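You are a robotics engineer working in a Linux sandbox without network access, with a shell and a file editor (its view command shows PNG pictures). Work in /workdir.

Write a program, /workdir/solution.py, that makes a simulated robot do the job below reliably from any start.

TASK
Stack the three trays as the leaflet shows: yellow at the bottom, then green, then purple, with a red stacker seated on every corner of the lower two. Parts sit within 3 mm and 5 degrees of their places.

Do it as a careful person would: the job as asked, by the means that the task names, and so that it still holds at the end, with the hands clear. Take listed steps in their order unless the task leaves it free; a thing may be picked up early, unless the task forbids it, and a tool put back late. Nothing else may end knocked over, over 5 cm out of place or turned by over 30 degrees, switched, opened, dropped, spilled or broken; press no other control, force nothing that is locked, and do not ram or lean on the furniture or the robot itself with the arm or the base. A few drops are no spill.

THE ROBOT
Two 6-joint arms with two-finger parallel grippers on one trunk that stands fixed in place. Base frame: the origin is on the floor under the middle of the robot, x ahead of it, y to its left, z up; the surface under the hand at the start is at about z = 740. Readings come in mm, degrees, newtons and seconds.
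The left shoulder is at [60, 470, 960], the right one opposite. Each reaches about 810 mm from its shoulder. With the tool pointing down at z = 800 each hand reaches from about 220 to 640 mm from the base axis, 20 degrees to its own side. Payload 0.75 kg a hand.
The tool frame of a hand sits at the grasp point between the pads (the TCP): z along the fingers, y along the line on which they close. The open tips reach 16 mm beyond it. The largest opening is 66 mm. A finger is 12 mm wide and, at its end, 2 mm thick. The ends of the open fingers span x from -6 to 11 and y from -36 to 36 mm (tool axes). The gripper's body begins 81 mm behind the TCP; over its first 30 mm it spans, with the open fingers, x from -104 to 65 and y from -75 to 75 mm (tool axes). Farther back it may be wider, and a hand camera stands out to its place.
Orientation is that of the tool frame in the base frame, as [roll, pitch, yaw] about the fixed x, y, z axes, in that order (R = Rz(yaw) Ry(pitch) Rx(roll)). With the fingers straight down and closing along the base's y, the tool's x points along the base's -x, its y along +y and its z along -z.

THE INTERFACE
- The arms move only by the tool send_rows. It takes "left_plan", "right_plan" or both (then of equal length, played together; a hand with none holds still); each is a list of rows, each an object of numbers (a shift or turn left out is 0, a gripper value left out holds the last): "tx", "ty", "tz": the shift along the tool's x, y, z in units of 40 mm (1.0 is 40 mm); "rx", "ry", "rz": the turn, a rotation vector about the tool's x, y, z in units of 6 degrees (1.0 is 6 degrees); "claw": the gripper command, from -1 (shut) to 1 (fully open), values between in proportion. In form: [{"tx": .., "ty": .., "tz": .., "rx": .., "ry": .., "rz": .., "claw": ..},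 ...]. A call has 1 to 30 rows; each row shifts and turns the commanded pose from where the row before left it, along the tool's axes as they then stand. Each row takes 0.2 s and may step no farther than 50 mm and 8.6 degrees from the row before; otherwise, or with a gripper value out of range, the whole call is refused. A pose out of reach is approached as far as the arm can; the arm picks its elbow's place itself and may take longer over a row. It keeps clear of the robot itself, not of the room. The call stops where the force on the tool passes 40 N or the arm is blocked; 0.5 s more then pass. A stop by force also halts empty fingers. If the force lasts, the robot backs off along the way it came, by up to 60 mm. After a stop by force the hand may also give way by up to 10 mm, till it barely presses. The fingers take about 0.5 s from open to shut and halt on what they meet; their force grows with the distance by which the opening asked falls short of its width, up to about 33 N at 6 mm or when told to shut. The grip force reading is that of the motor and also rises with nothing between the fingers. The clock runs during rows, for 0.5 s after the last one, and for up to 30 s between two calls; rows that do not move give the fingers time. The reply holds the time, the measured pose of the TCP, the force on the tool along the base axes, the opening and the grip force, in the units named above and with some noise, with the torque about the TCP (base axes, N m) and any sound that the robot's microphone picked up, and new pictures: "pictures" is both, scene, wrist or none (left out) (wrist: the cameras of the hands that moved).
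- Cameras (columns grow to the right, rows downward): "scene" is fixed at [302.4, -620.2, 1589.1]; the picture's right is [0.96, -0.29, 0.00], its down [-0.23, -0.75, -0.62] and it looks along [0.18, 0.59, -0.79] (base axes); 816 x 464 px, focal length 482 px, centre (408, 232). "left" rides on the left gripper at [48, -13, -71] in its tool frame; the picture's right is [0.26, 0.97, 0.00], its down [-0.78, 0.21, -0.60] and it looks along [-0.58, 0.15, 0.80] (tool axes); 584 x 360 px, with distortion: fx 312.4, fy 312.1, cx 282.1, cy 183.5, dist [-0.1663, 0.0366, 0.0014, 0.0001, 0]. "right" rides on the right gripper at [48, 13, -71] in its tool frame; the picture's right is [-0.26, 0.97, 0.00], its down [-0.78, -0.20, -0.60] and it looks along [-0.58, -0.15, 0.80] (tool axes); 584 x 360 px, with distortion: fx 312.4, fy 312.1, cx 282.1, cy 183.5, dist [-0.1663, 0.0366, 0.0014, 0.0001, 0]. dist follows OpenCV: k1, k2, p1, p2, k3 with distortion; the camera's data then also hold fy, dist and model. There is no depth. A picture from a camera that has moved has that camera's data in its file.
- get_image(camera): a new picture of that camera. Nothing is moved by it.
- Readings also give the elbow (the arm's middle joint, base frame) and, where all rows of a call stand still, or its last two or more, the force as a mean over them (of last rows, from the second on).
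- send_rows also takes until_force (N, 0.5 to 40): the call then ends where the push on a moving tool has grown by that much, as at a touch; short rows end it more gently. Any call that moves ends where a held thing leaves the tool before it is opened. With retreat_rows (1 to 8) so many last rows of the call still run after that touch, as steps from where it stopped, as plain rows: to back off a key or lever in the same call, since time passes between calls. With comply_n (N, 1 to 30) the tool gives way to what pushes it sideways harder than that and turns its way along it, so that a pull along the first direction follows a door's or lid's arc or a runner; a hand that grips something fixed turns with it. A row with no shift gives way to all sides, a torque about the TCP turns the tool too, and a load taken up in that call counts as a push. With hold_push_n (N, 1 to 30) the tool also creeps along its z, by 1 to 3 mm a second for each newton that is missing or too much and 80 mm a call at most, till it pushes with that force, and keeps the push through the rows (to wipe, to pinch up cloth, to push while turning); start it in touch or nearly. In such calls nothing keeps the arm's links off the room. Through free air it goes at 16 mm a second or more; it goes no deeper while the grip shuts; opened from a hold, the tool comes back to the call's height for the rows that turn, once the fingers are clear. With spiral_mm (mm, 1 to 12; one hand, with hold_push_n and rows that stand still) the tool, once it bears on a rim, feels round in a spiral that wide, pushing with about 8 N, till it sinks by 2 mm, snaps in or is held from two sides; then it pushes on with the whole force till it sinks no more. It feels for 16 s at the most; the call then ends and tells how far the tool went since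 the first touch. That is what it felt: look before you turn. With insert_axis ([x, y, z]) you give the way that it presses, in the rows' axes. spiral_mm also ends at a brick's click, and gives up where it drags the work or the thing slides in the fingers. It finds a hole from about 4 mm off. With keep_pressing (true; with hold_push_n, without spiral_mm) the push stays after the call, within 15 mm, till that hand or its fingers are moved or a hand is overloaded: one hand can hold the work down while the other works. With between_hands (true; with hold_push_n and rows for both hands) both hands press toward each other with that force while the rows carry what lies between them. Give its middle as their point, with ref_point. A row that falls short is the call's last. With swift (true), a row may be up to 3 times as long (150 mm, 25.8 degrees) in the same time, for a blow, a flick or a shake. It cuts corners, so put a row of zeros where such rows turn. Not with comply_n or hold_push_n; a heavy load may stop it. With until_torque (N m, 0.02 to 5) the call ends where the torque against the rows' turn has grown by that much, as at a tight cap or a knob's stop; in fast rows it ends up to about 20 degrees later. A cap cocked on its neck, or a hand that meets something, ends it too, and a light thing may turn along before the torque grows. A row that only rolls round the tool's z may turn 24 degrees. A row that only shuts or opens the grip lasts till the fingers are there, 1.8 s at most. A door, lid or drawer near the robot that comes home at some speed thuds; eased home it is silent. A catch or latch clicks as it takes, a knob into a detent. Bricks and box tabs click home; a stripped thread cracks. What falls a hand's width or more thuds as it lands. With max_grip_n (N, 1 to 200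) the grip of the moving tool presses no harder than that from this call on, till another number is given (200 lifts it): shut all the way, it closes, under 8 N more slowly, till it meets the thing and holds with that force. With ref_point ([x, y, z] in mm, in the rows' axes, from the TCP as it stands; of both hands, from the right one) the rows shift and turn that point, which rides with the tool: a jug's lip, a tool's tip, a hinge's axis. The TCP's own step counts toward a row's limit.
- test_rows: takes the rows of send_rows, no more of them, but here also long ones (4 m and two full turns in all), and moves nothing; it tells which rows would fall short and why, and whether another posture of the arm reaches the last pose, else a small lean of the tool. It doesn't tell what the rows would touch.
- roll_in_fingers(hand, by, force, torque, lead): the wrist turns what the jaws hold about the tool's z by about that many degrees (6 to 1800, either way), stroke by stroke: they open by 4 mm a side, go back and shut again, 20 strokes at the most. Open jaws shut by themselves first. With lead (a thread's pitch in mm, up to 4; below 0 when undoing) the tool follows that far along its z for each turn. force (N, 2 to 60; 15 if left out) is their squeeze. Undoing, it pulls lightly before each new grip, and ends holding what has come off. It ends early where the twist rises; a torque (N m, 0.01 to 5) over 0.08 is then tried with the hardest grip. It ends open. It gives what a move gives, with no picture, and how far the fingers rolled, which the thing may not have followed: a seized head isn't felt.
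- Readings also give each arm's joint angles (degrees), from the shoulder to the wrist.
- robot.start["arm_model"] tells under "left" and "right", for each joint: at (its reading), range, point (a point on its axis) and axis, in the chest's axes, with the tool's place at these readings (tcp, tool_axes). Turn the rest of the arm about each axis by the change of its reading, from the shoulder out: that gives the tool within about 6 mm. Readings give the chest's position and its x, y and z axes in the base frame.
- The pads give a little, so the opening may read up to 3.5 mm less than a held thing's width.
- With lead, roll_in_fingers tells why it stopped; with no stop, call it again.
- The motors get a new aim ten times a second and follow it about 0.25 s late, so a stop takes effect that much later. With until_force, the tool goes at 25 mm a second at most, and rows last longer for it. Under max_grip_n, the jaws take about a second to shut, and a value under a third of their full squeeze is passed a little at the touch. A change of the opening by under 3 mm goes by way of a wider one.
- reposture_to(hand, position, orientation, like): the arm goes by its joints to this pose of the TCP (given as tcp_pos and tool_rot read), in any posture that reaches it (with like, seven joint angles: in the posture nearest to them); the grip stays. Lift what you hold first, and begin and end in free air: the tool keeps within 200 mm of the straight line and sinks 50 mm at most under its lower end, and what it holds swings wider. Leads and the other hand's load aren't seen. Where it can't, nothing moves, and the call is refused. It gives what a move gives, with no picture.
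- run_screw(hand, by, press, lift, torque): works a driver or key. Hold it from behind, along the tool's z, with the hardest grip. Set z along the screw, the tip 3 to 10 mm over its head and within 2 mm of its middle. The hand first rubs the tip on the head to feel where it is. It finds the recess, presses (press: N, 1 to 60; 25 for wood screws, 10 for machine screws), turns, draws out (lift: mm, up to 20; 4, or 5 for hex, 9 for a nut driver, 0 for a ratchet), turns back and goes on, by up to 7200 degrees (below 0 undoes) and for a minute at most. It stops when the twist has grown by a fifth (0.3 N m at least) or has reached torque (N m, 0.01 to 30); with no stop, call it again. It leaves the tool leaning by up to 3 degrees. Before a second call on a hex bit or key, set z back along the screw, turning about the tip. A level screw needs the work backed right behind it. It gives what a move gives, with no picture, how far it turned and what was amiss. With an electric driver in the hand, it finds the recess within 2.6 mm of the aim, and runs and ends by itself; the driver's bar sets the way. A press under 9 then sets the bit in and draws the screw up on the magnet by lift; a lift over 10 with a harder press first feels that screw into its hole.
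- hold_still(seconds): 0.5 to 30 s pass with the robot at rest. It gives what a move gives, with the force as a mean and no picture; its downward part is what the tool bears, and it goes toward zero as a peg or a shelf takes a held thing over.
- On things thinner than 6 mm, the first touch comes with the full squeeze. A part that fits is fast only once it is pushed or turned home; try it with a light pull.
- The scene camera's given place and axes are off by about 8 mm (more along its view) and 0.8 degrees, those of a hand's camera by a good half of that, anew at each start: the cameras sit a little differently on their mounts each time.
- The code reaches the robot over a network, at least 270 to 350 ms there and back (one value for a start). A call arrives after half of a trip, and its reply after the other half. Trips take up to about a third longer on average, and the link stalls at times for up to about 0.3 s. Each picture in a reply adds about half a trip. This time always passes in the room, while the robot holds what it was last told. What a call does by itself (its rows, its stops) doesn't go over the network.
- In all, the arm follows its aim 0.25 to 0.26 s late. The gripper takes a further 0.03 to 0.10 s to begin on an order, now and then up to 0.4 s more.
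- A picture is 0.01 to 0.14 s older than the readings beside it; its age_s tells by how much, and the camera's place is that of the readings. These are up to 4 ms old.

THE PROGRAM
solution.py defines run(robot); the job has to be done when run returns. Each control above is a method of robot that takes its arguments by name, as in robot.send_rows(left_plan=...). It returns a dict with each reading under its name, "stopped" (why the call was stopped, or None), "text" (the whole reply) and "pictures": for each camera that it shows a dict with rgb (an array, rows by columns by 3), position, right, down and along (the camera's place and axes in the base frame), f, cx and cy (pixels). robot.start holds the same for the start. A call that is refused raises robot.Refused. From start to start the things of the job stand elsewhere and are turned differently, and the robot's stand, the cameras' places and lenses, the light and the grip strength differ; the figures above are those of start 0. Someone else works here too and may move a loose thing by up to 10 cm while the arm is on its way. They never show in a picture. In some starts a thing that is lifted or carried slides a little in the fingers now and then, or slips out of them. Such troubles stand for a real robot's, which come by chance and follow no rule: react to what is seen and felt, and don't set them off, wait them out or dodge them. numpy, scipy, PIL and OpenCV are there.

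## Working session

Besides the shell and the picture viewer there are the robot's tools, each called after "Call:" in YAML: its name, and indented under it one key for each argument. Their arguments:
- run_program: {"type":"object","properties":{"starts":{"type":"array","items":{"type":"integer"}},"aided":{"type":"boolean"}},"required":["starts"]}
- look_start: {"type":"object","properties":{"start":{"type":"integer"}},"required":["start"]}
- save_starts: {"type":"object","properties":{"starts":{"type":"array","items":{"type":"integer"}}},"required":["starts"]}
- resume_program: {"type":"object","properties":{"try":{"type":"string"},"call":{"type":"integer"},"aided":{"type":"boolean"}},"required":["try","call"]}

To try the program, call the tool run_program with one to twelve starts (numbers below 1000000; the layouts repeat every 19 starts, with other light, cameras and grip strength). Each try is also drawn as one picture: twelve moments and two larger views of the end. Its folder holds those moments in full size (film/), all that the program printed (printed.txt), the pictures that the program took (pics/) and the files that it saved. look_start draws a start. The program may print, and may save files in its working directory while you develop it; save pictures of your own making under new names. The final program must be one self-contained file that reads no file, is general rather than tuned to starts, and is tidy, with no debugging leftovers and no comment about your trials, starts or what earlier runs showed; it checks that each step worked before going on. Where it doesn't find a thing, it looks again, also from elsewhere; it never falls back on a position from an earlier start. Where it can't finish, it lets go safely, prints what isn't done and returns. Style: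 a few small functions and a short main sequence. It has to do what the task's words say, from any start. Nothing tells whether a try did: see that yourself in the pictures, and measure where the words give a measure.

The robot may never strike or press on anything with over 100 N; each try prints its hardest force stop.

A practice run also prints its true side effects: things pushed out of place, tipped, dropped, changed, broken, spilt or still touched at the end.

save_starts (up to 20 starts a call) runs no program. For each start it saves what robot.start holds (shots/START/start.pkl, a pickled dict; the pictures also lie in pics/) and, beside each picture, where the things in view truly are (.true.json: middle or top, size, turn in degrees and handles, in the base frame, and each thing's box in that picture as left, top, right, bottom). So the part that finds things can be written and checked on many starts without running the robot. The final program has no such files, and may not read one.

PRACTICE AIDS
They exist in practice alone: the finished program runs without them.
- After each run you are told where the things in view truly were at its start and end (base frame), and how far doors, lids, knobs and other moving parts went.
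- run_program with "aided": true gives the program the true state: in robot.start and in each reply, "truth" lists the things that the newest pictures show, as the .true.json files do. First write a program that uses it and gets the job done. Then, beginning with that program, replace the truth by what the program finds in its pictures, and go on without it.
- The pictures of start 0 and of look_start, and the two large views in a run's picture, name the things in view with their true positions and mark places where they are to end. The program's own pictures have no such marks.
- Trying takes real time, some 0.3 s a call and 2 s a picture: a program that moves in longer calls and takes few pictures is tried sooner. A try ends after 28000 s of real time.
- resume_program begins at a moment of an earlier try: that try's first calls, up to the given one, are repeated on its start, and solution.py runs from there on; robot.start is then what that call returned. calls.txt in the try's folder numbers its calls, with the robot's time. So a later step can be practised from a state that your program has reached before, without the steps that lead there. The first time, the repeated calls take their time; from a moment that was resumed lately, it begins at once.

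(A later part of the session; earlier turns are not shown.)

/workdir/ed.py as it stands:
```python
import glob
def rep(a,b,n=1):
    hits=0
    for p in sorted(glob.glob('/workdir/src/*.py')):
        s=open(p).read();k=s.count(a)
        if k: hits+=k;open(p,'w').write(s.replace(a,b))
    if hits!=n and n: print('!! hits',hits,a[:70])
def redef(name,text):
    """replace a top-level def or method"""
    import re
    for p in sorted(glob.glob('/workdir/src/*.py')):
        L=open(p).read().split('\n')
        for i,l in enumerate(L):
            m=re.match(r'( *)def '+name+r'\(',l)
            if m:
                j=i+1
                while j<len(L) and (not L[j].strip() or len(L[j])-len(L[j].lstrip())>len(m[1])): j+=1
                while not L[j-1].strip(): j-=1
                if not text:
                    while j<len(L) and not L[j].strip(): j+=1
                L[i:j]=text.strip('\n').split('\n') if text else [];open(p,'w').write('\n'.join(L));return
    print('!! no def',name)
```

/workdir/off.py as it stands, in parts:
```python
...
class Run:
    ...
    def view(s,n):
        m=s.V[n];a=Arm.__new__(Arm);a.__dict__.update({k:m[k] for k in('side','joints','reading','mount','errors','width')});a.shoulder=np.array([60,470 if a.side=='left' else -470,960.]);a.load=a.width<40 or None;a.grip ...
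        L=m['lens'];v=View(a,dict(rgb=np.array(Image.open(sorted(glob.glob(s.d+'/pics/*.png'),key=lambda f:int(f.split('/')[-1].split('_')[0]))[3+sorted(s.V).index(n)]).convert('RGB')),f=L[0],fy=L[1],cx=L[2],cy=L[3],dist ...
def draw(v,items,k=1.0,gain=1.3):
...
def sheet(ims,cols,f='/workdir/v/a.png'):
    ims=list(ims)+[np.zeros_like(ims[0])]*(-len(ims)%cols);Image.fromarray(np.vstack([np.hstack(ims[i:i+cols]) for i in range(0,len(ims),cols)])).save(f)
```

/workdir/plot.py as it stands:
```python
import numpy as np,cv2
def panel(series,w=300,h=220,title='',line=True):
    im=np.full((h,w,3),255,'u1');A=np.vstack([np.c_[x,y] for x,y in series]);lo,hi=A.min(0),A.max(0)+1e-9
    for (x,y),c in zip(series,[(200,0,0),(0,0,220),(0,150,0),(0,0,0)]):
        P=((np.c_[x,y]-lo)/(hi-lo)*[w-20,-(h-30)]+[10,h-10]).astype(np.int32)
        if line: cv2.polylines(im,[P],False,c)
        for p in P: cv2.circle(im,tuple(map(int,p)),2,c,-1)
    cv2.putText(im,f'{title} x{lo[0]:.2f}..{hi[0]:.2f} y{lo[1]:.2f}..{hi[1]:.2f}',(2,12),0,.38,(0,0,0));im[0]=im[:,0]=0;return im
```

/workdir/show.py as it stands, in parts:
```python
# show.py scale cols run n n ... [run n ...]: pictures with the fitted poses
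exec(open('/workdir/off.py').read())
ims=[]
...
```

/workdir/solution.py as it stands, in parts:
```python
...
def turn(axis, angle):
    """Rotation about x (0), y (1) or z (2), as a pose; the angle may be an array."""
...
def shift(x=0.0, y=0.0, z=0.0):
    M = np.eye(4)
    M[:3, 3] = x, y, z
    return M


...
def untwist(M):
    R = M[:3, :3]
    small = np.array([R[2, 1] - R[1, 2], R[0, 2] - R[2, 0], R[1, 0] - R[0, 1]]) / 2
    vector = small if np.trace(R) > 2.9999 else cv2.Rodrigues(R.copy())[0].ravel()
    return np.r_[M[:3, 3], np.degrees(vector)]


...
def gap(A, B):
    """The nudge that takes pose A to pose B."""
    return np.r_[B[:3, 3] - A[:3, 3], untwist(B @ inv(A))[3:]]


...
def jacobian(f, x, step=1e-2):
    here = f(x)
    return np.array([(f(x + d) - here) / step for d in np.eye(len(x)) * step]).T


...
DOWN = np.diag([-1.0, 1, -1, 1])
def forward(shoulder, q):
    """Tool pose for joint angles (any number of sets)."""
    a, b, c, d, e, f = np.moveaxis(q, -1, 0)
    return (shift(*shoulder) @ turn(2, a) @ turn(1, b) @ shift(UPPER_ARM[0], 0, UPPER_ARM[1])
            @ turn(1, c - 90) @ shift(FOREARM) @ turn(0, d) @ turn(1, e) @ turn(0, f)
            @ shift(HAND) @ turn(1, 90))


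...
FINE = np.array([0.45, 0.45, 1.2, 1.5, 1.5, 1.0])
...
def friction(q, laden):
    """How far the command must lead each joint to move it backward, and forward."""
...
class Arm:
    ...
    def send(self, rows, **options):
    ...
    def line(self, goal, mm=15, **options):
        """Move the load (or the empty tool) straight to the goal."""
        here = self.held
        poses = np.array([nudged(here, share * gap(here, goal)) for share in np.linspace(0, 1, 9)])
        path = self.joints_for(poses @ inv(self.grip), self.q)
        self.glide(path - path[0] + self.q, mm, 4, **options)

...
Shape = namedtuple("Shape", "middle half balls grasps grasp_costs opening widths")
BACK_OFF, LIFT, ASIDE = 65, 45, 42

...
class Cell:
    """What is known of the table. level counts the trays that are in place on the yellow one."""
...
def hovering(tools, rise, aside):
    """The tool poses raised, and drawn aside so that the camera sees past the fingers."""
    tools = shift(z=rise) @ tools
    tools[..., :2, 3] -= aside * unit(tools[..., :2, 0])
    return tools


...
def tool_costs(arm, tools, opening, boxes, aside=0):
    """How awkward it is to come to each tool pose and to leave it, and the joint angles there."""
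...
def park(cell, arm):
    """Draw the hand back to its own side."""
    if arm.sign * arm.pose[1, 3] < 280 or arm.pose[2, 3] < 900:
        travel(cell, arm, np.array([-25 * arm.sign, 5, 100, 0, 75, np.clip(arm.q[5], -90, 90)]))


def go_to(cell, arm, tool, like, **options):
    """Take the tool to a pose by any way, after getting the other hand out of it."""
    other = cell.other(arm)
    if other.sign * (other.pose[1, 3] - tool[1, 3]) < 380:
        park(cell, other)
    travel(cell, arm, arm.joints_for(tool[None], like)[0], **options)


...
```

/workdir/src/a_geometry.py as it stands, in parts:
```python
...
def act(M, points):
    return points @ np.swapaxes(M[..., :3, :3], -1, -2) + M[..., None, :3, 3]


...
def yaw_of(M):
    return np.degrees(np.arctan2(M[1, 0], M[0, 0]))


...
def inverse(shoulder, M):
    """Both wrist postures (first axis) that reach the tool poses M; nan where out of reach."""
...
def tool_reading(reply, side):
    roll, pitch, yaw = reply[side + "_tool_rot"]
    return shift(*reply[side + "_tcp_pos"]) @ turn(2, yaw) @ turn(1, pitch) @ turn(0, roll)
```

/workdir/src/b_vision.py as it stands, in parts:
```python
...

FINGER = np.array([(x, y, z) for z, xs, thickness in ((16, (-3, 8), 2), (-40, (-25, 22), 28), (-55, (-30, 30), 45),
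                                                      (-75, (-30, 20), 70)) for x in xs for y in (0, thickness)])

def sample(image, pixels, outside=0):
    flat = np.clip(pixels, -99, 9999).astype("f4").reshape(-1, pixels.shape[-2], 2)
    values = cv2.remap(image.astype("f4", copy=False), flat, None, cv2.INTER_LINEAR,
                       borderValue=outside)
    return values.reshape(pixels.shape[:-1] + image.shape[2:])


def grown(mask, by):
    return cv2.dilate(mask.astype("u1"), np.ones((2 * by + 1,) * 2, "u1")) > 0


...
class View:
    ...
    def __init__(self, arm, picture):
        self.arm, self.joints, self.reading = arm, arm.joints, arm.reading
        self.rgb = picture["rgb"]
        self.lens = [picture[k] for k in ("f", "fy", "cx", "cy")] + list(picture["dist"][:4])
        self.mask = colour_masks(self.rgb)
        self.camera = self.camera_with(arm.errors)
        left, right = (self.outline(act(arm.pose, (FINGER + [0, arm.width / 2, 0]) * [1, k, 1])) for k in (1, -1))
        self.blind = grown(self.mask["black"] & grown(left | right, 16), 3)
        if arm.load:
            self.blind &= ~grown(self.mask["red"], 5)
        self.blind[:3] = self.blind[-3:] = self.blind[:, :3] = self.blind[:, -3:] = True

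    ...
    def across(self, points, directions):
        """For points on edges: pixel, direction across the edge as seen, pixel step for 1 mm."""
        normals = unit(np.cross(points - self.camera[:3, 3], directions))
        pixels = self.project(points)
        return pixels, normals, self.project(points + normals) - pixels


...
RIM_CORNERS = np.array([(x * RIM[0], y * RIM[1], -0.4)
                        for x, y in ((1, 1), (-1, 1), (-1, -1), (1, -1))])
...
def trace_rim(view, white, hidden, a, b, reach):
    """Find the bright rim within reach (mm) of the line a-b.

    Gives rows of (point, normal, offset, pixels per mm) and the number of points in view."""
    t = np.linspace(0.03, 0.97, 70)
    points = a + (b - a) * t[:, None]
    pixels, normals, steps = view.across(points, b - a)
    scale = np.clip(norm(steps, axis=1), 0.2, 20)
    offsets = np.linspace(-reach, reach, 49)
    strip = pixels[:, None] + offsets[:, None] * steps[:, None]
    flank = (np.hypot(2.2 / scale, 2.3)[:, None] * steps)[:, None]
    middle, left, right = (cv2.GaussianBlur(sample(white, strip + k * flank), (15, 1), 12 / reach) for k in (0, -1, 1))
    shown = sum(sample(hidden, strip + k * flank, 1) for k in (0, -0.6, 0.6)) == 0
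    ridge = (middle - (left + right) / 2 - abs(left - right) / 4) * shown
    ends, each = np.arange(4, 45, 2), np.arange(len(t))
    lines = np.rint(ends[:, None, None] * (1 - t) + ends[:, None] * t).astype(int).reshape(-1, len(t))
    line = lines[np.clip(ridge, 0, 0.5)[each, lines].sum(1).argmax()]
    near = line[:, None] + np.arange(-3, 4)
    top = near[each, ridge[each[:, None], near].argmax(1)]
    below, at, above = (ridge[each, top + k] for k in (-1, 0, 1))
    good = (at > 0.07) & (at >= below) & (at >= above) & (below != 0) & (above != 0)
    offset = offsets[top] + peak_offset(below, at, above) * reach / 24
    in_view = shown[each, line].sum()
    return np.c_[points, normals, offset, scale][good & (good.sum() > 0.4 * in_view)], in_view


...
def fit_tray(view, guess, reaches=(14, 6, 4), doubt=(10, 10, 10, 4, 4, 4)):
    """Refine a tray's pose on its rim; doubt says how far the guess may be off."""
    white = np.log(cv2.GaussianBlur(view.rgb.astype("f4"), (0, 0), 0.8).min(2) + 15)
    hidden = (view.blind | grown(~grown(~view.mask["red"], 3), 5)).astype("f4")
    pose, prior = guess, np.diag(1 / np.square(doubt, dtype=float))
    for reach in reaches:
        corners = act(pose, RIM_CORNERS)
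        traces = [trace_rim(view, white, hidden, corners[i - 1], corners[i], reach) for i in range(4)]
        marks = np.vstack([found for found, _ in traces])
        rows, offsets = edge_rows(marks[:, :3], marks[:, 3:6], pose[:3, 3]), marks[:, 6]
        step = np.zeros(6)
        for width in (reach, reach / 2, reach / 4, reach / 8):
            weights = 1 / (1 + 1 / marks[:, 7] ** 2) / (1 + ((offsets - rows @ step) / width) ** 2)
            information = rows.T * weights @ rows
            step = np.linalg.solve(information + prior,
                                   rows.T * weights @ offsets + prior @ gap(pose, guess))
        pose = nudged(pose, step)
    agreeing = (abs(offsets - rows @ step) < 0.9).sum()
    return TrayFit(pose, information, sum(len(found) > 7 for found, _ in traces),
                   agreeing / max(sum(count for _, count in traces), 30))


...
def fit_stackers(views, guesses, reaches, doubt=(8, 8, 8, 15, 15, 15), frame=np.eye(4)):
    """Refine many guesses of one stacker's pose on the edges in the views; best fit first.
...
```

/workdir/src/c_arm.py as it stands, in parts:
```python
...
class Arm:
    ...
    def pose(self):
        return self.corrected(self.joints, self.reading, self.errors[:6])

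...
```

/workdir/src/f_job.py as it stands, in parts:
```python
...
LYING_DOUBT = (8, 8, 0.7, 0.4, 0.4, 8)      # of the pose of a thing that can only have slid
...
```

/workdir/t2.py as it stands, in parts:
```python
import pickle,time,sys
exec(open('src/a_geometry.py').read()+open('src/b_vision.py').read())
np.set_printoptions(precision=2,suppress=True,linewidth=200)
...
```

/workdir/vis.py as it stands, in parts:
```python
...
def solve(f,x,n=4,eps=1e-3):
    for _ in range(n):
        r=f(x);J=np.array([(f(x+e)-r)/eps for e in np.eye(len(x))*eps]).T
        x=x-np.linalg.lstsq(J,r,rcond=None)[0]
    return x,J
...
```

View /workdir/v/b.png

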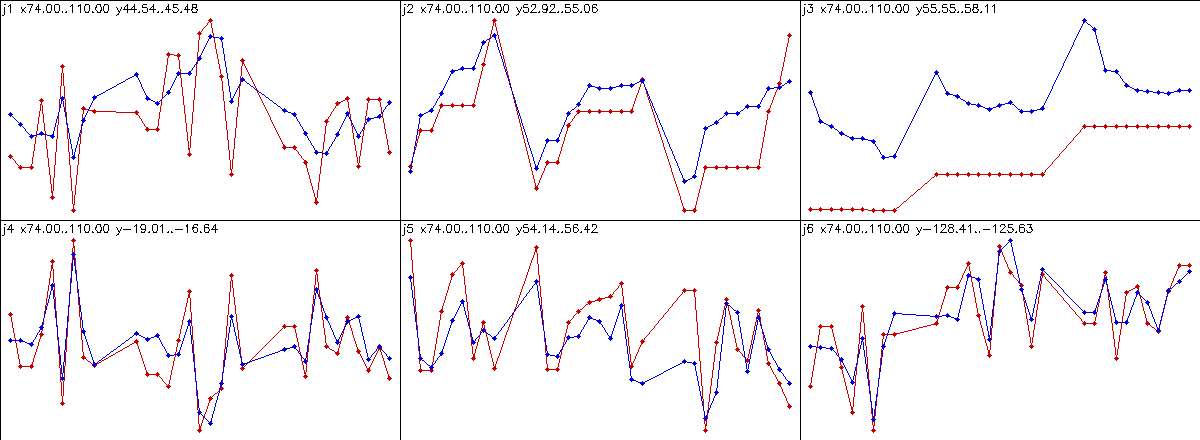

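View /workdir/v/a.png

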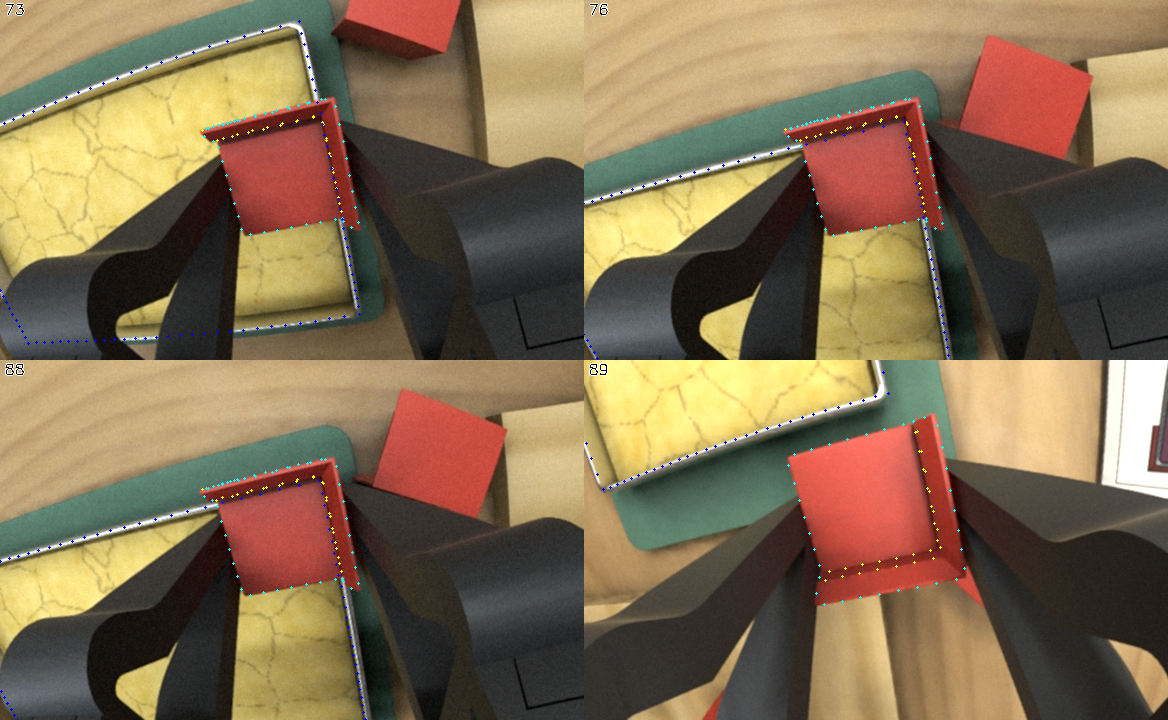

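```bash
cd /workdir && cat src/*.py > solution.py && cat >> solution.py <<'E'

def run(robot):
    import pickle,os
    cell=Cell(robot);arm=cell.right;park(cell,cell.left);s=int(os.getcwd().split('start')[1]);rng=np.random.default_rng(s);LOG=[]
    def raw(d):
        a=arm.aim+d;P=forward(arm.shoulder,np.array([arm.aim,a]));arm.aim=a
        arm.send([dict(zip(("tx","ty","tz","rx","ry","rz"),(untwist(inv(P[0])@P[1])/[40,40,40,6,6,6]).tolist()))])
    def step(goal,var):
        gain,sub,jump=var
        here=forward(arm.shoulder,arm.q)@arm.grip;tol=FINE
        E=jacobian(lambda q:gap(here,forward(arm.shoulder,q)@arm.grip)/tol,arm.q);off=gap(arm.held,goal)/tol*[gain,gain,1,gain,gain,gain]
        for free in ([1,0,0,1,1,1],[1,1,0,1,1,1],[1]*6)[sub:]:
            rows=E*free;d=np.linalg.solve(rows.T@rows+.03*np.eye(6),rows.T@off)
            if abs(off-rows@d).max()<.6: break
        lead=arm.aim-arm.joints;lo,hi=friction(arm.q,0);mid=(lo+hi)/2;edge=mid+np.sign(d)*(hi-mid)*[jump,.7,jump,jump,jump,jump]
        use=(abs(d)>.1)&(np.sign(d)*(edge-lead)>0)&np.array([jump>0,1,jump>0,jump>0,jump>0,jump>0],bool)
        q0=arm.q;d=d+use*(edge-lead);raw(d);LOG.append((var,gap(goal,arm.held),d,arm.q-q0,arm.aim-arm.joints))
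    V=[(1,0,0),(.6,0,0),(.7,2,0),(.6,0,.3)]
    for k in range(16):
        tool=shift(rng.choice([430,560,590]),-110,850)@turn(0,rng.uniform(-3,3))@[turn(1,-25)@turn(2,180),turn(0,25)@turn(2,-90)][k//4%2]@DOWN
        c,q=tool_costs(arm,tool[None],50,[],30)
        if np.isinf(c[0]): tool[0,3]=520;c,q=tool_costs(arm,tool[None],50,[],30)
        arm.grip=shift(z=20)@inv(tool)@shift(*tool[:3,3]);seat=tool@arm.grip
        go_to(cell,arm,hovering(tool,32,30),q[0]);arm.send([{'tz':0}]);arm.line(shift(z=19)@seat)
        for rise in (15,15,12,12,12,12,9.5,7,4,1): step(shift(z=rise)@seat,V[k%4])
    pickle.dump(LOG,open('log.pkl','wb'))
E
```

```text
(no output)
```

Call:
run_program:
  starts: [0,16]
  aided: true

```text
start 0: the program ran to its end; ended at 265 s after 214 calls; force stops 0; side effects: none; picture: runs/015_start0/film.png
truly, at the start (base frame, mm): egg tray middle [539.0, -68.0, 755.0], turned -166.0 degrees; pea soup tray middle [614.0, 280.0, 765.0], turned -99.0 degrees; berry puree tray middle [440.0, 308.0, 765.0], turned -99.0 degrees; corner stacker middle [356.0, -290.0, 761.0], turned -38.0 degrees; corner stacker middle [518.0, -349.0, 776.0], turned 131.0 degrees; corner stacker middle [460.0, -403.0, 776.0], turned 78.0 degrees; corner stacker middle [538.0, -280.0, 776.0], turned -163.0 degrees; corner stacker middle [581.0, -418.0, 776.0], turned 107.0 degrees; corner stacker middle [607.0, -259.0, 776.0], turned -73.0 degrees; corner stacker middle [648.0, -307.0, 776.0], turned -49.0 degrees; corner stacker middle [668.0, -386.0, 776.0], turned -119.0 degrees; stacker board middle [560.0, -349.0, 747.0], turned -73.0 degrees; green mat middle [568.0, -23.0, 742.0], turned -92.0 degrees; tray board middle [527.0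, 294.0, 747.0], turned -99.0 degrees
truly, at the end (base frame, mm): egg tray middle [539.0, -68.0, 755.0], turned -166.0 degrees; pea soup tray middle [614.0, 280.0, 765.0], turned -99.0 degrees; berry puree tray middle [440.0, 308.0, 765.0], turned -99.0 degrees; corner stacker middle [356.0, -290.0, 761.0], turned -38.0 degrees; corner stacker middle [518.0, -349.0, 776.0], turned 131.0 degrees; corner stacker middle [460.0, -403.0, 776.0], turned 78.0 degrees; corner stacker middle [538.0, -280.0, 776.0], turned -163.0 degrees; corner stacker middle [581.0, -418.0, 776.0], turned 107.0 degrees; corner stacker middle [607.0, -259.0, 776.0], turned -73.0 degrees; corner stacker middle [648.0, -307.0, 776.0], turned -49.0 degrees; corner stacker middle [668.0, -386.0, 776.0], turned -119.0 degrees; green mat middle [568.0, -23.0, 742.0], turned -92.0 degrees; tray board middle [527.0, 294.0, 747.0], turned -99.0 degrees; stacker board middle [560.0, -349.0, 747.0], turned -73.0 degrees; stacking leaflet middle [852.0, -14.0, 873.0], turned -92.0 degrees

start 16: the program ran to its end; ended at 269 s after 214 calls; force stops 0; side effects: none; picture: runs/015_start16/film.png
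truly, at the start (base frame, mm): egg tray middle [550.0, 15.0, 755.0], turned -89.0 degrees; pea soup tray middle [612.0, 303.0, 765.0], turned -92.0 degrees; berry puree tray middle [436.0, 307.0, 765.0], turned -92.0 degrees; corner stacker middle [397.0, -109.0, 761.0], turned 51.0 degrees; corner stacker middle [478.0, -243.0, 776.0], turned 159.0 degrees; corner stacker middle [384.0, -356.0, 757.0], turned -74.0 degrees; corner stacker middle [578.0, -195.0, 776.0], turned -9.0 degrees; corner stacker middle [550.0, -340.0, 776.0], turned -49.0 degrees; corner stacker middle [678.0, -146.0, 757.0], turned -51.0 degrees; corner stacker middle [663.0, -272.0, 776.0], turned 22.0 degrees; corner stacker middle [624.0, -372.0, 776.0], turned -98.0 degrees; green mat middle [550.0, 15.0, 742.0], turned -89.0 degrees; stacker board middle [563.0, -290.0, 747.0], turned -98.0 degrees; tray board middle [524.0, 305.0, 747.0], turned -92.0 degrees
truly, at the end (base frame, mm): egg tray middle [550.0, 15.0, 755.0], turned -89.0 degrees; pea soup tray middle [612.0, 303.0, 765.0], turned -92.0 degrees; berry puree tray middle [436.0, 307.0, 765.0], turned -92.0 degrees; corner stacker middle [397.0, -109.0, 761.0], turned 51.0 degrees; corner stacker middle [478.0, -243.0, 776.0], turned 159.0 degrees; corner stacker middle [578.0, -195.0, 776.0], turned -9.0 degrees; corner stacker middle [550.0, -340.0, 776.0], turned -49.0 degrees; corner stacker middle [678.0, -146.0, 757.0], turned -51.0 degrees; corner stacker middle [663.0, -272.0, 776.0], turned 22.0 degrees; corner stacker middle [624.0, -372.0, 776.0], turned -98.0 degrees; green mat middle [550.0, 15.0, 742.0], turned -89.0 degrees; stacker board middle [563.0, -290.0, 747.0], turned -98.0 degrees; tray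 board middle [524.0, 305.0, 747.0], turned -92.0 degrees; stacking leaflet middle [842.0, -13.0, 873.0], turned -94.0 degrees
```

```bash
cd /workdir && cat > t9.py <<'E'
import pickle,glob,numpy as np,sys
np.set_printoptions(precision=2,suppress=True,linewidth=200)
L=sum([pickle.load(open(f,'rb')) for f in glob.glob(f'runs/{sys.argv[1]}*/log.pkl')],[])
for v in sorted({l[0] for l in L}):
    E=np.array([l[1] for l in L if l[0]==v]).reshape(-1,10,6)
    print(v,'xy',np.sqrt((E[...,:2]**2).mean((0,2))),'z',np.sqrt((E[...,2]**2).mean(0)).round(1),'rot',abs(E[:,5:,3:]).max().round(1))
for l in L[10:30]: print(l[1][:3].round(1),l[2][:5],l[3][:5].round(1))
E
python3 t9.py 015
```

```text
(0.6, 0, 0) xy [0.79 0.39 0.74 0.83 0.98 1.13 0.56 0.6  0.86 0.72] z [1.1 1.1 1.6 1.3 1.1 1.  1.9 1.7 2.2 3.1] rot 1.1
(0.6, 0, 0.3) xy [1.57 1.59 1.   0.57 0.87 0.94 0.66 0.97 0.86 0.86] z [0.8 0.7 3.4 1.3 0.5 1.5 1.9 1.9 1.6 1.4] rot 1.0
(0.7, 2, 0) xy [0.96 1.02 1.44 1.21 0.72 0.91 0.83 0.82 1.05 0.85] z [1.3 0.4 1.8 1.3 1.9 2.2 0.7 1.3 1.6 1.1] rot 0.6
(1, 0, 0) xy [0.51 0.76 1.19 0.68 0.83 1.04 0.79 0.87 1.41 1.06] z [1.2 0.5 2.  1.5 1.1 1.3 1.3 1.8 1.9 1.5] rot 1.2
[0.7 0.3 2.3] [ 0.03  0.41  0.   -0.07 -0.14] [ 0.   0.3 -0.1  0.  -0.2]
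[ 0.2 -0.3 -2.8] [ 0.02  0.21  0.   -0.04  0.02] [ 0.   0.4  0.  -0.1  0. ]
[ 0.3 -0.2  0.2] [-0.01  0.    0.    0.11 -0.01] [ 0.   0.1 -0.1  0.   0. ]
[ 0.4 -0.1  0.2] [-0.01  0.    0.    0.1   0.01] [0. 0. 0. 0. 0.]
[-0.9 -0.5 -0.4] [-0.    0.    0.    0.09  0.04] [ 0.   0.1 -0.2  0.4  0.6]
[-0.2 -0.9 -0.2] [ 0.05  0.    0.   -0.24 -0.14] [ 0.   0.   0.  -0.2 -0.1]
[ 0.2 -0.3  2.3] [ 0.04  0.24  0.   -0.06 -0.24] [ 0.   0.   0.  -0.1 -0.2]
[0.9 0.2 1.5] [ 0.02  0.47  0.   -0.06 -0.26] [ 0.   0.4  0.  -0.1 -0.5]
[1.5 0.5 2. ] [ 0.03  0.42  0.   -0.03 -0.1 ] [ 0.   0.2  0.  -0.1 -0.2]
[-0.4 -0.9 -4.2] [ 0.04  0.46  0.   -0.02 -0.01] [0.  0.9 0.  0.1 0.1]
[ 0.2  0.5 -0.1] [ 0.02  0.43  0.14 -0.22 -0.47] [-0.1  0.5  0.   0.  -0.5]
[ 1.1  1.5 -0.1] [ 0.03 -0.07  0.11 -0.16 -0.01] [ 0.   0.1 -0.1 -0.1 -0.2]
[2.7 2.9 3.7] [ 0.03  0.16  0.33 -0.27 -0.24] [ 0.   0.   0.  -0.4 -0.6]
[1.6 1.1 0.7] [ 0.05  0.16  0.38 -0.06  0.07] [ 0.   0.1  0.4 -0.1  0. ]
[1.1 0.5 0.1] [ 0.06 -0.02  0.13  0.    0.16] [ 0.   0.   0.1 -0.1  0. ]
[-0.1 -1.3 -1.8] [ 0.07 -0.04  0.06 -0.01  0.15] [0.  0.1 0.  0.2 0.4]
[-0.  -1.2  0.6] [ 0.07  0.08  0.05 -0.17 -0.29] [ 0.1  0.1  0.1 -0.3  0. ]
[-0.2  0.7  1.3] [-0.    0.3   0.15 -0.08 -0.61] [ 0.1  0.2  0.1 -0.1 -0.5]
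[-0.7  1.3  0.5] [-0.08  0.39  0.23 -0.15 -0.54] [ 0.   0.4  0.   0.1 -0.4]
[-0.8  1.  -0.1] [-0.09  0.3   0.25 -0.29 -0.48] [ 0.   0.3  0.3 -0.3 -0.7]
```

```bash
cd /workdir && cat > t8.py <<'E'
exec(open('off.py').read())
from plot import panel
sh=np.array([60,-470,960.]);ims=[]
for s in (1,2):
    L=pickle.load(open(f'runs/010_start{s}/log.pkl','rb'))[1:52]
    Q=np.array([(inverse(sh,tool_reading(r,'right'))[0]+np.delete(r['right_joint angles'],2))/2 for r in L]);C=np.array([inverse(sh,r['cmd'])[0] for r in L]);n=np.arange(len(L))
    F=np.array([np.r_[r['right_contact_force'],r['right_ft_torque']] for r in L])
    T=np.array([jacobian(lambda q:gap(forward(sh,a),forward(sh,q)),a).T@(f*np.r_[[.0573]*3,1,1,1]) for a,f in zip(Q,F)])
    ims+=[panel([(n,C[:,j]),(n,Q[:,j])],w=260,h=170,title=f'j{j+1}') for j in range(5)]
    ims+=[panel([(n,T[:,j])],w=260,h=170,title=f'tau{j+1}') for j in range(5)]
sheet(ims,5)
E
python3 t8.py
```

```text
(no output)
```

View /workdir/v/a.png

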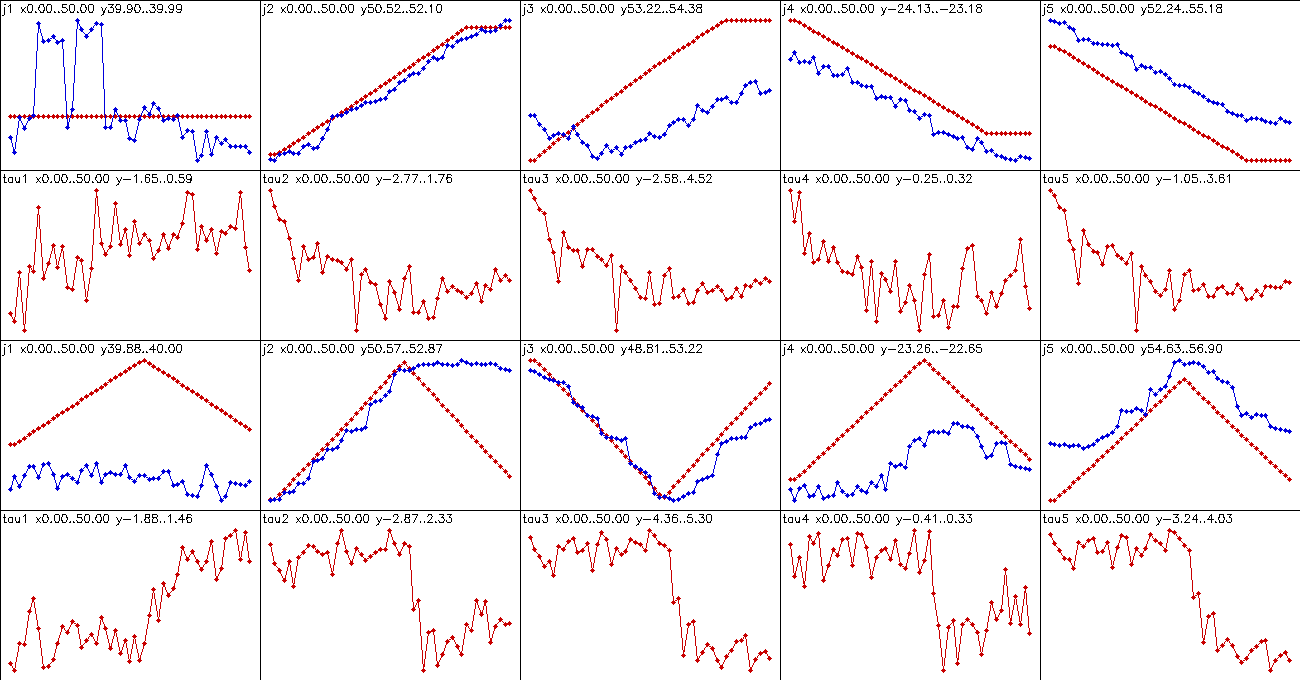

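```bash
cd /workdir && cat > t7.py <<'E'
exec(open('off.py').read())
ims=[]
for d,n in(('014_start8',88),('014_start1',89)):
    R=Run(d);v=R.view(n);s=[s for s in R.seen if s[1]==n]
    for dd in ((4,2,4,.4,.4,.4),(8,8,8,15,15,15)):
        f=fit_stackers([v],[s[0][5]],(6,4,3,2,1.5,1.2,1,1),dd,v.arm.pose)[0];print(round(f.score),round(f.support,2),gap(inv(v.arm.pose)@s[0][5],inv(v.arm.pose)@f.pose),(inv(v.arm.pose)@f.pose)[:3,3],(inv(v.arm.pose)@f.pose)[1,:3]*57)
        ims.append(draw(v,[('s',f.pose)],2.4,1.2)[110:610,440:940])
    print(v.arm.errors)
sheet(ims,2)
E
python3 t7.py
```

```text
55 0.87 [ 0.04  0.04 -0.07 -0.08  0.01 -0.05] [ 2.87 -0.4   5.91] [-57.    -0.47  -0.58]
47 0.77 [-0.95 -0.72  1.11  1.97  1.43  1.31] [ 1.88 -1.16  7.09] [-56.96  -1.     1.8 ]
[ 0.65  0.37 -0.66  0.04 -1.84 -1.83 -2.39 -2.94 -8.34  0.28  0.12  0.08]
75 0.9 [ 0.    0.01 -0.    0.01  0.03 -0.02] [ 2.96 -0.13  8.49] [ -0.37 -57.     0.04]
75 0.9 [ 0.08  0.02  0.05 -0.02  0.52 -0.07] [ 3.04 -0.12  8.54] [ -0.4 -57.   -0. ]
[ 0.46  0.47 -0.36 -3.05  1.99 -0.26 -3.39  2.55  9.05  0.07 -0.27 -0.19]
```

View /workdir/v/a.png

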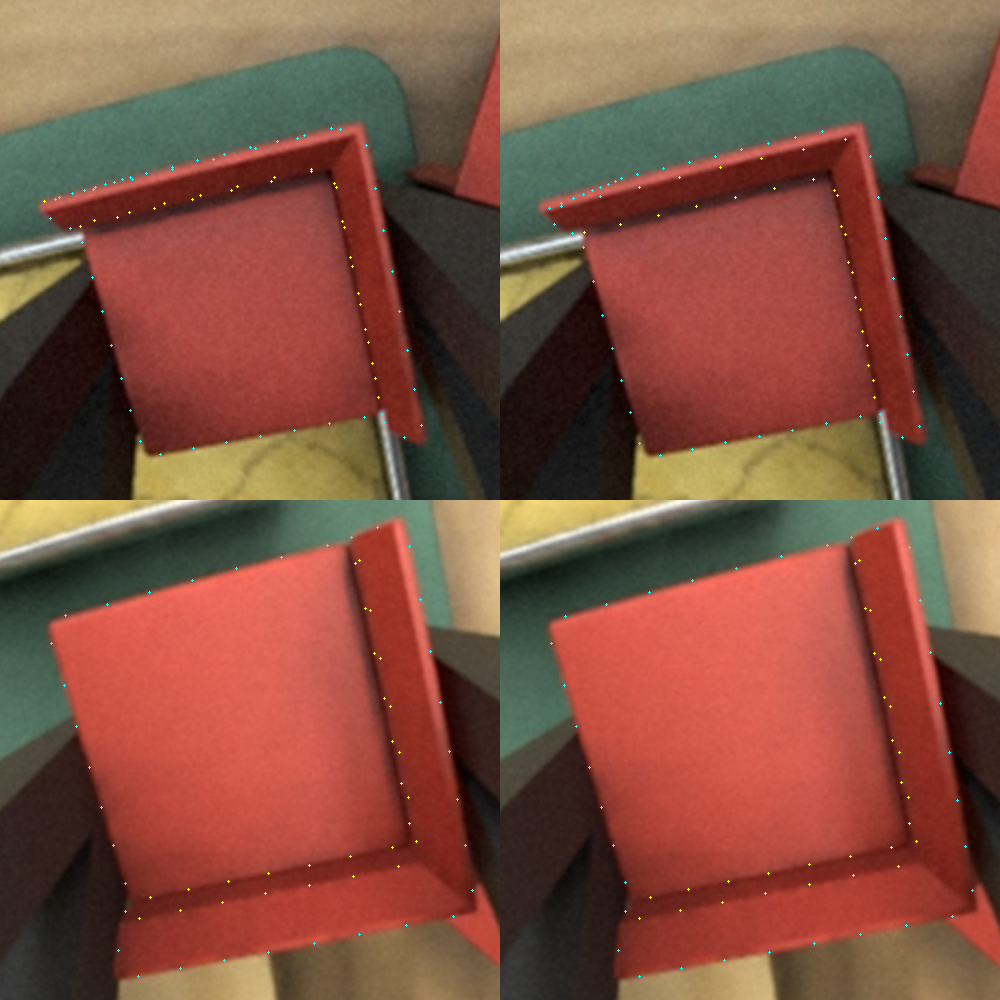

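```bash
cd /workdir && cat > strips.py <<'E'
exec(open('/workdir/off.py').read())
rows=[]
for a in sys.argv[1:]:
    if '_' in a: R=Run(a);continue
    n=int(a);v=R.view(n);s=[s for s in R.seen if s[1]==n and 'tray' in s[2]][0]
    f=fit_tray(v,s[3],(10,5,4),LYING_DOUBT);print(n,f.sides,round(f.support,2),f.pose[:3,3],round(yaw_of(f.pose),2));C=act(f.pose,RIM_CORNERS);ims=[]
    for i in range(4):
        p,_,st=v.across(np.linspace(C[i-1],C[i],280),C[i]-C[i-1]);o=np.linspace(-8,8,97);S=p[:,None]+o[:,None]*st[:,None]
        im=np.clip(sample(v.rgb,S)*1.3,0,255).astype('u1');b=sample(v.blind,S)>0;b[::2]=False;b[:,::2]=False;im[b]=(0,0,255);im[::8,48]=(255,0,0);im[0]=im[:,0]=255;ims.append(im.swapaxes(0,1))
    rows+=ims
sheet(rows,4)
E
python3 strips.py 014_start8 73 76 85 88 014_start1 89 66 013_start1 90
```

```text
73 3 0.89 [463.2   41.5  764.75] 92.89
76 1 0.78 [463.43  41.51 764.75] 92.65
85 2 0.75 [462.5   42.49 764.72] 92.41
88 1 0.46 [462.56  42.5  764.72] 92.17
89 1 0.96 [470.7    2.32 765.65] -89.7
66 2 0.99 [479.   -80.28 764.33] 0.39
90 1 0.8 [470.52   1.73 765.33] -88.95
```

View /workdir/v/a.png

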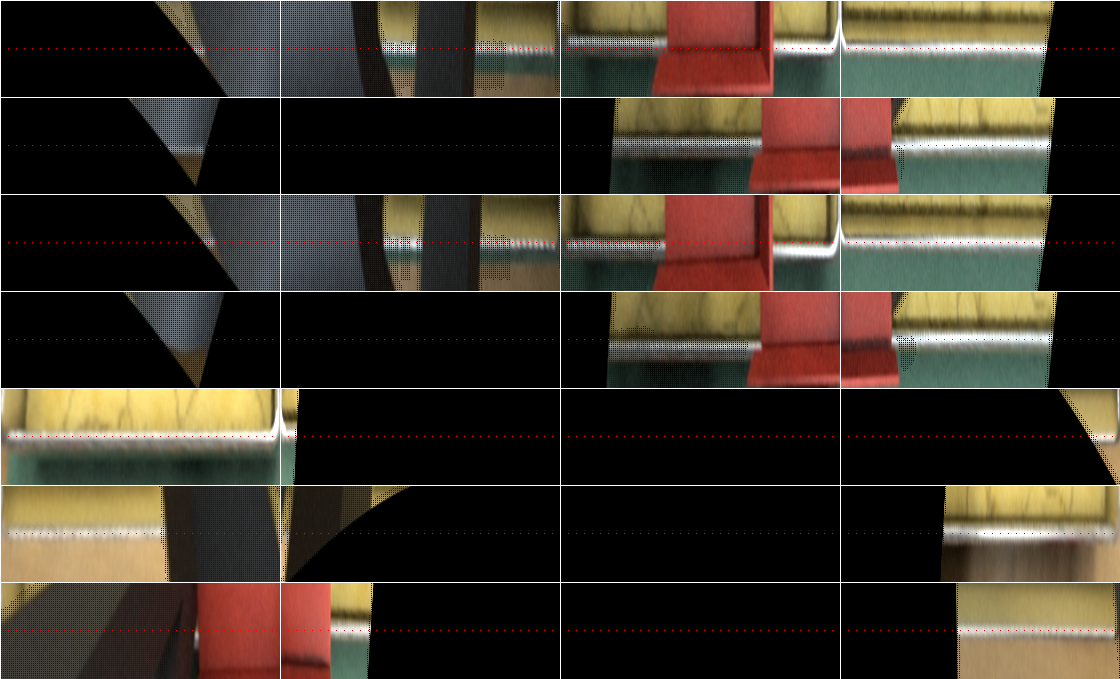

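```bash
cd /workdir && python3 - <<'E'
from ed import *
import re
s=open('src/b_vision.py').read();a=s.index('FINGER =');b=s.index('def sample')
s=s[:a]+'''FINGER = np.array([(x, y, z) for xs, ys, z in (((-3, 8), (0, 2), 16), ((-25, 22), (4, 28), -40),
                                               ((-30, 24), (8, 45), -55), ((-30, 20), (20, 70), -75))
                   for x in xs for y in ys])


'''+s[b:];open('src/b_vision.py','w').write(s)
rep('grown(self.mask["black"] & grown(left | right, 16), 3)','grown(self.mask["black"] & grown(left | right, 3), 2)')
rep("    t = np.linspace(0.03, 0.97, 70)\n","    t = np.arange(6, norm(b - a) - 6, 1.6) / norm(b - a)\n")
rep("weights = 1 / (1 + 1 / marks","weights = 0.6 / (1 + 1 / marks")
rep("65, 45, 42","65, 45, 30")
s=open('solution.py').read();s=s[s.rindex('def run(robot)'):]
a=s.index("    def raw(");b=s.index("    for k in range(16)")
s=s[:a]+'''    S=dict(slack=np.zeros(6))
    def raw(*ds):
        A=[arm.aim]+[arm.aim+d for d in ds];P=forward(arm.shoulder,np.array(A));arm.aim=A[-1]
        arm.send([dict(zip(("tx","ty","tz","rx","ry","rz"),(untwist(inv(a)@b)/[40,40,40,6,6,6]).tolist())) for a,b in zip(P,P[1:])])
    def step(goal,var,rise):
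        gain=.7
        here=forward(arm.shoulder,arm.q)@arm.grip;tol=FINE
        E=jacobian(lambda q:gap(here,forward(arm.shoulder,q)@arm.grip)/tol,arm.q);off=gap(arm.held,goal)/tol*[gain,gain,1,gain,gain,gain]
        if var==3 and rise<12: off*=[0,0,1,0,0,0]
        off[2]=min(off[2],0)
        rows=E*[1,1,0,1,1,1];K=np.linalg.solve(rows.T@rows+.03*np.eye(6),rows.T);d=K@off;d[1]=max(d[1],0)
        q0=arm.q;b=np.array([.1,0,0,.12,.15,.15])
        if var==0: raw(d)
        if var==1:
            d=d+(abs(d)>[.03,9,9,.08,.08,.1])*(np.sign(d)*b-S['slack']);raw(d)
            S['slack']=np.clip(S['slack']+d-(arm.q-q0),-b,b)
        if var>=2:
            ex=np.sign(K[:,2])*[0,0,0,1,1,0]+[.4,0,0,0,0,0]
            raw(d+ex,d+ex,d) if rise>=12 else raw(d)
        LOG.append((var,gap(goal,arm.held),d,arm.q-q0,arm.aim-arm.joints))
    V=range(4)
'''+s[b:].replace("V[k%4])","V[k%4],rise)").replace("-110,850","-110,812")
open('bench.txt','w').write(s)
E
python3 strips.py 014_start8 73 76 85 88 014_start1 89 66 013_start1 90; cat src/*.py bench.txt > solution.py
```

```text
73 3 0.9 [463.27  41.73 764.62] 92.81
76 1 0.35 [463.2   41.55 764.75] 92.72
85 3 0.88 [462.56  41.68 764.68] 92.39
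88 2 0.8 [462.6   41.   764.72] 92.23
89 1 0.93 [470.71   2.32 765.65] -89.7
66 2 0.99 [479.01 -80.27 764.33] 0.38
90 2 0.89 [470.59   1.73 765.36] -88.94
```

Call:
run_program:
  starts: [0,11]
  aided: true

```text
start 0: the program ran to its end; ended at 286 s after 214 calls; force stops 0; side effects: none; picture: runs/016_start0/film.png
truly, at the start (base frame, mm): egg tray middle [539.0, -68.0, 755.0], turned -166.0 degrees; pea soup tray middle [614.0, 280.0, 765.0], turned -99.0 degrees; berry puree tray middle [440.0, 308.0, 765.0], turned -99.0 degrees; corner stacker middle [356.0, -290.0, 761.0], turned -38.0 degrees; corner stacker middle [518.0, -349.0, 776.0], turned 131.0 degrees; corner stacker middle [460.0, -403.0, 776.0], turned 78.0 degrees; corner stacker middle [538.0, -280.0, 776.0], turned -163.0 degrees; corner stacker middle [581.0, -418.0, 776.0], turned 107.0 degrees; corner stacker middle [607.0, -259.0, 776.0], turned -73.0 degrees; corner stacker middle [648.0, -307.0, 776.0], turned -49.0 degrees; corner stacker middle [668.0, -386.0, 776.0], turned -119.0 degrees; stacker board middle [560.0, -349.0, 747.0], turned -73.0 degrees; green mat middle [568.0, -23.0, 742.0], turned -92.0 degrees; tray board middle [527.0, 294.0, 747.0], turned -99.0 degrees
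truly, at the end (base frame, mm): egg tray middle [539.0, -68.0, 755.0], turned -166.0 degrees; pea soup tray middle [614.0, 280.0, 765.0], turned -99.0 degrees; berry puree tray middle [440.0, 308.0, 765.0], turned -99.0 degrees; corner stacker middle [356.0, -290.0, 761.0], turned -38.0 degrees; corner stacker middle [518.0, -349.0, 776.0], turned 131.0 degrees; corner stacker middle [460.0, -403.0, 776.0], turned 78.0 degrees; corner stacker middle [538.0, -280.0, 776.0], turned -163.0 degrees; corner stacker middle [581.0, -418.0, 776.0], turned 107.0 degrees; corner stacker middle [607.0, -259.0, 776.0], turned -73.0 degrees; corner stacker middle [648.0, -307.0, 776.0], turned -49.0 degrees; corner stacker middle [668.0, -386.0, 776.0], turned -119.0 degrees; green mat middle [568.0, -23.0, 742.0], turned -92.0 degrees; tray board middle [527.0, 294.0, 747.0], turned -99.0 degrees; stacker board middle [560.0, -349.0, 747.0], turned -73.0 degrees; stacking leaflet middle [852.0, -14.0, 873.0], turned -92.0 degrees

start 11: the program ran to its end; ended at 284 s after 214 calls; force stops 0; side effects: none; picture: runs/016_start11/film.png
truly, at the start (base frame, mm): egg tray middle [568.0, -58.0, 755.0], turned -163.0 degrees; pea soup tray middle [607.0, 281.0, 765.0], turned -88.0 degrees; berry puree tray middle [431.0, 276.0, 765.0], turned -88.0 degrees; corner stacker middle [409.0, -235.0, 757.0], turned -73.0 degrees; corner stacker middle [393.0, -357.0, 761.0], turned -151.0 degrees; corner stacker middle [506.0, -401.0, 776.0], turned -172.0 degrees; corner stacker middle [571.0, -255.0, 776.0], turned 128.0 degrees; corner stacker middle [549.0, -491.0, 761.0], turned -99.0 degrees; corner stacker middle [664.0, -209.0, 776.0],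 turned -109.0 degrees; corner stacker middle [605.0, -354.0, 776.0], turned -75.0 degrees; corner stacker middle [682.0, -368.0, 776.0], turned 19.0 degrees; stacker board middle [566.0, -312.0, 747.0], turned -86.0 degrees; green mat middle [586.0, -35.0, 742.0], turned -90.0 degrees
truly, at the end (base frame, mm): egg tray middle [568.0, -58.0, 755.0], turned -163.0 degrees; pea soup tray middle [607.0, 281.0, 765.0], turned -88.0 degrees; berry puree tray middle [431.0, 276.0, 765.0], turned -88.0 degrees; corner stacker middle [409.0, -235.0, 757.0], turned -73.0 degrees; corner stacker middle [393.0, -357.0, 761.0], turned -151.0 degrees; corner stacker middle [506.0, -401.0, 776.0], turned -172.0 degrees; corner stacker middle [571.0, -255.0, 776.0], turned 128.0 degrees; corner stacker middle [549.0, -491.0, 761.0], turned -99.0 degrees; corner stacker middle [664.0, -209.0, 776.0], turned -109.0 degrees; corner stacker middle [605.0, -354.0, 776.0], turned -75.0 degrees; corner stacker middle [682.0, -368.0, 776.0], turned 19.0 degrees; green mat middle [586.0, -35.0, 742.0], turned -90.0 degrees; stacker board middle [566.0, -312.0, 747.0], turned -86.0 degrees; tray board middle [519.0, 279.0, 747.0], turned -88.0 degrees; stacking leaflet middle [861.0, -17.0, 873.0], turned -88.0 degrees
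```

```bash
cd /workdir && sed -i 's/L\[10:30\]/L[20:40]/' t9.py && python3 t9.py 016
```

```text
0 xy [0.51 0.54 0.76 0.81 0.79 0.85 0.53 1.   0.78 0.96] z [1.1 0.8 1.5 0.9 1.4 4.5 2.3 2.3 2.2 1.8] rot 1.0
1 xy [0.69 0.85 0.94 0.74 0.56 0.62 0.62 0.67 0.76 1.04] z [0.7 0.6 1.4 1.1 1.5 2.2 1.  0.9 1.4 1.3] rot 0.9
2 xy [1.4  0.85 0.67 1.05 0.71 0.99 0.76 1.   1.41 1.02] z [0.7 1.2 1.1 0.8 1.2 2.1 1.4 1.  2.8 1.3] rot 0.9
3 xy [1.46 0.76 0.97 0.7  1.05 0.84 0.86 1.28 1.42 1.4 ] z [0.5 0.5 1.1 0.7 1.5 1.4 0.9 2.1 1.6 1.6] rot 0.8
[0.1 1.  1.1] [-0.01  0.38  0.   -0.15 -0.33] [ 0.   0.3  0.1 -0.1 -0.6]
[-1.5 -1.3 -2.8] [-0.01  0.1   0.   -0.09  0.06] [ 0.   0.4 -0.2 -0.1  0.7]
[-0.5 -0.9 -0.1] [-0.01  0.06  0.   -0.04 -0.42] [-0.1  0.4 -0.7  0.3  0.3]
[1.9 1.6 0.9] [ 0.05  0.03  0.   -0.13 -0.19] [ 0.   0.  -0.1 -0.3 -0.8]
[-0.   0.5 -0.4] [0.01 0.03 0.   0.04 0.46] [ 0.1  0.1  0.1 -0.1  0.6]
[-0.4 -0.2 -1.8] [-0.04  0.    0.    0.05  0.04] [ 0.   0.   0.2  0.1 -0.2]
[ 0.3 -0.5  0.6] [-0.    0.08  0.   -0.03 -0.14] [-0.1  0.   0.  -0.1 -0.1]
[ 0.4 -0.6  0.9] [ 0.02  0.3   0.   -0.01 -0.24] [ 0.   0.2  0.   0.  -0.1]
[1.  0.1 3. ] [ 0.03  0.37  0.   -0.   -0.28] [ 0.   0.2 -0.1 -0.1 -0.3]
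[2.  1.1 2.3] [ 0.02  0.55  0.   -0.01 -0.26] [ 0.   0.3  0.2 -0.1 -0.8]
[-0.2 -0.1 -0.3] [-0.15  0.42  0.   -0.08 -0.56] [-0.3  0.5 -0.2  0.9 -0.5]
[-0.   0.9 -0.3] [ 0.08  0.03  0.   -0.36  0.02] [ 0.2  0.2 -0.2 -0.6  0.2]
[ 0.3 -0.1 -0.1] [-0.04  0.31  0.   -0.08 -0.1 ] [-0.2  0.3 -0.2  0.3  0. ]
[0.5 1.2 0.1] [ 0.06  0.01  0.   -0.13  0.06] [ 0.1  0.1 -0.1 -0.1 -0.1]
[0.8 1.7 0.6] [ 0.03  0.    0.   -0.05  0.27] [ 0.2  0.   0.  -0.6  0.1]
[-0.4 -1.9 -0.8] [-0.06  0.02  0.    0.29  0.27] [-0.2  0.   0.   0.5  0.9]
[ 0.7 -0.4  1.6] [-0.01  0.21  0.   -0.06 -0.15] [ 0.   0.1  0.  -0.3 -0.6]
[ 2.2 -0.2  1.5] [-0.02  0.49  0.   -0.16 -0.35] [-0.1  0.4  0.  -0.3 -0.6]
[ 2.4 -0.2  0.3] [-0.02  0.54  0.   -0.18 -0.4 ] [ 0.   0.5  0.  -0.1 -0.4]
[ 2.3 -0.   0.6] [-0.01  0.4   0.   -0.14 -0.3 ] [ 0.   0.3  0.  -0.3 -0.3]
```

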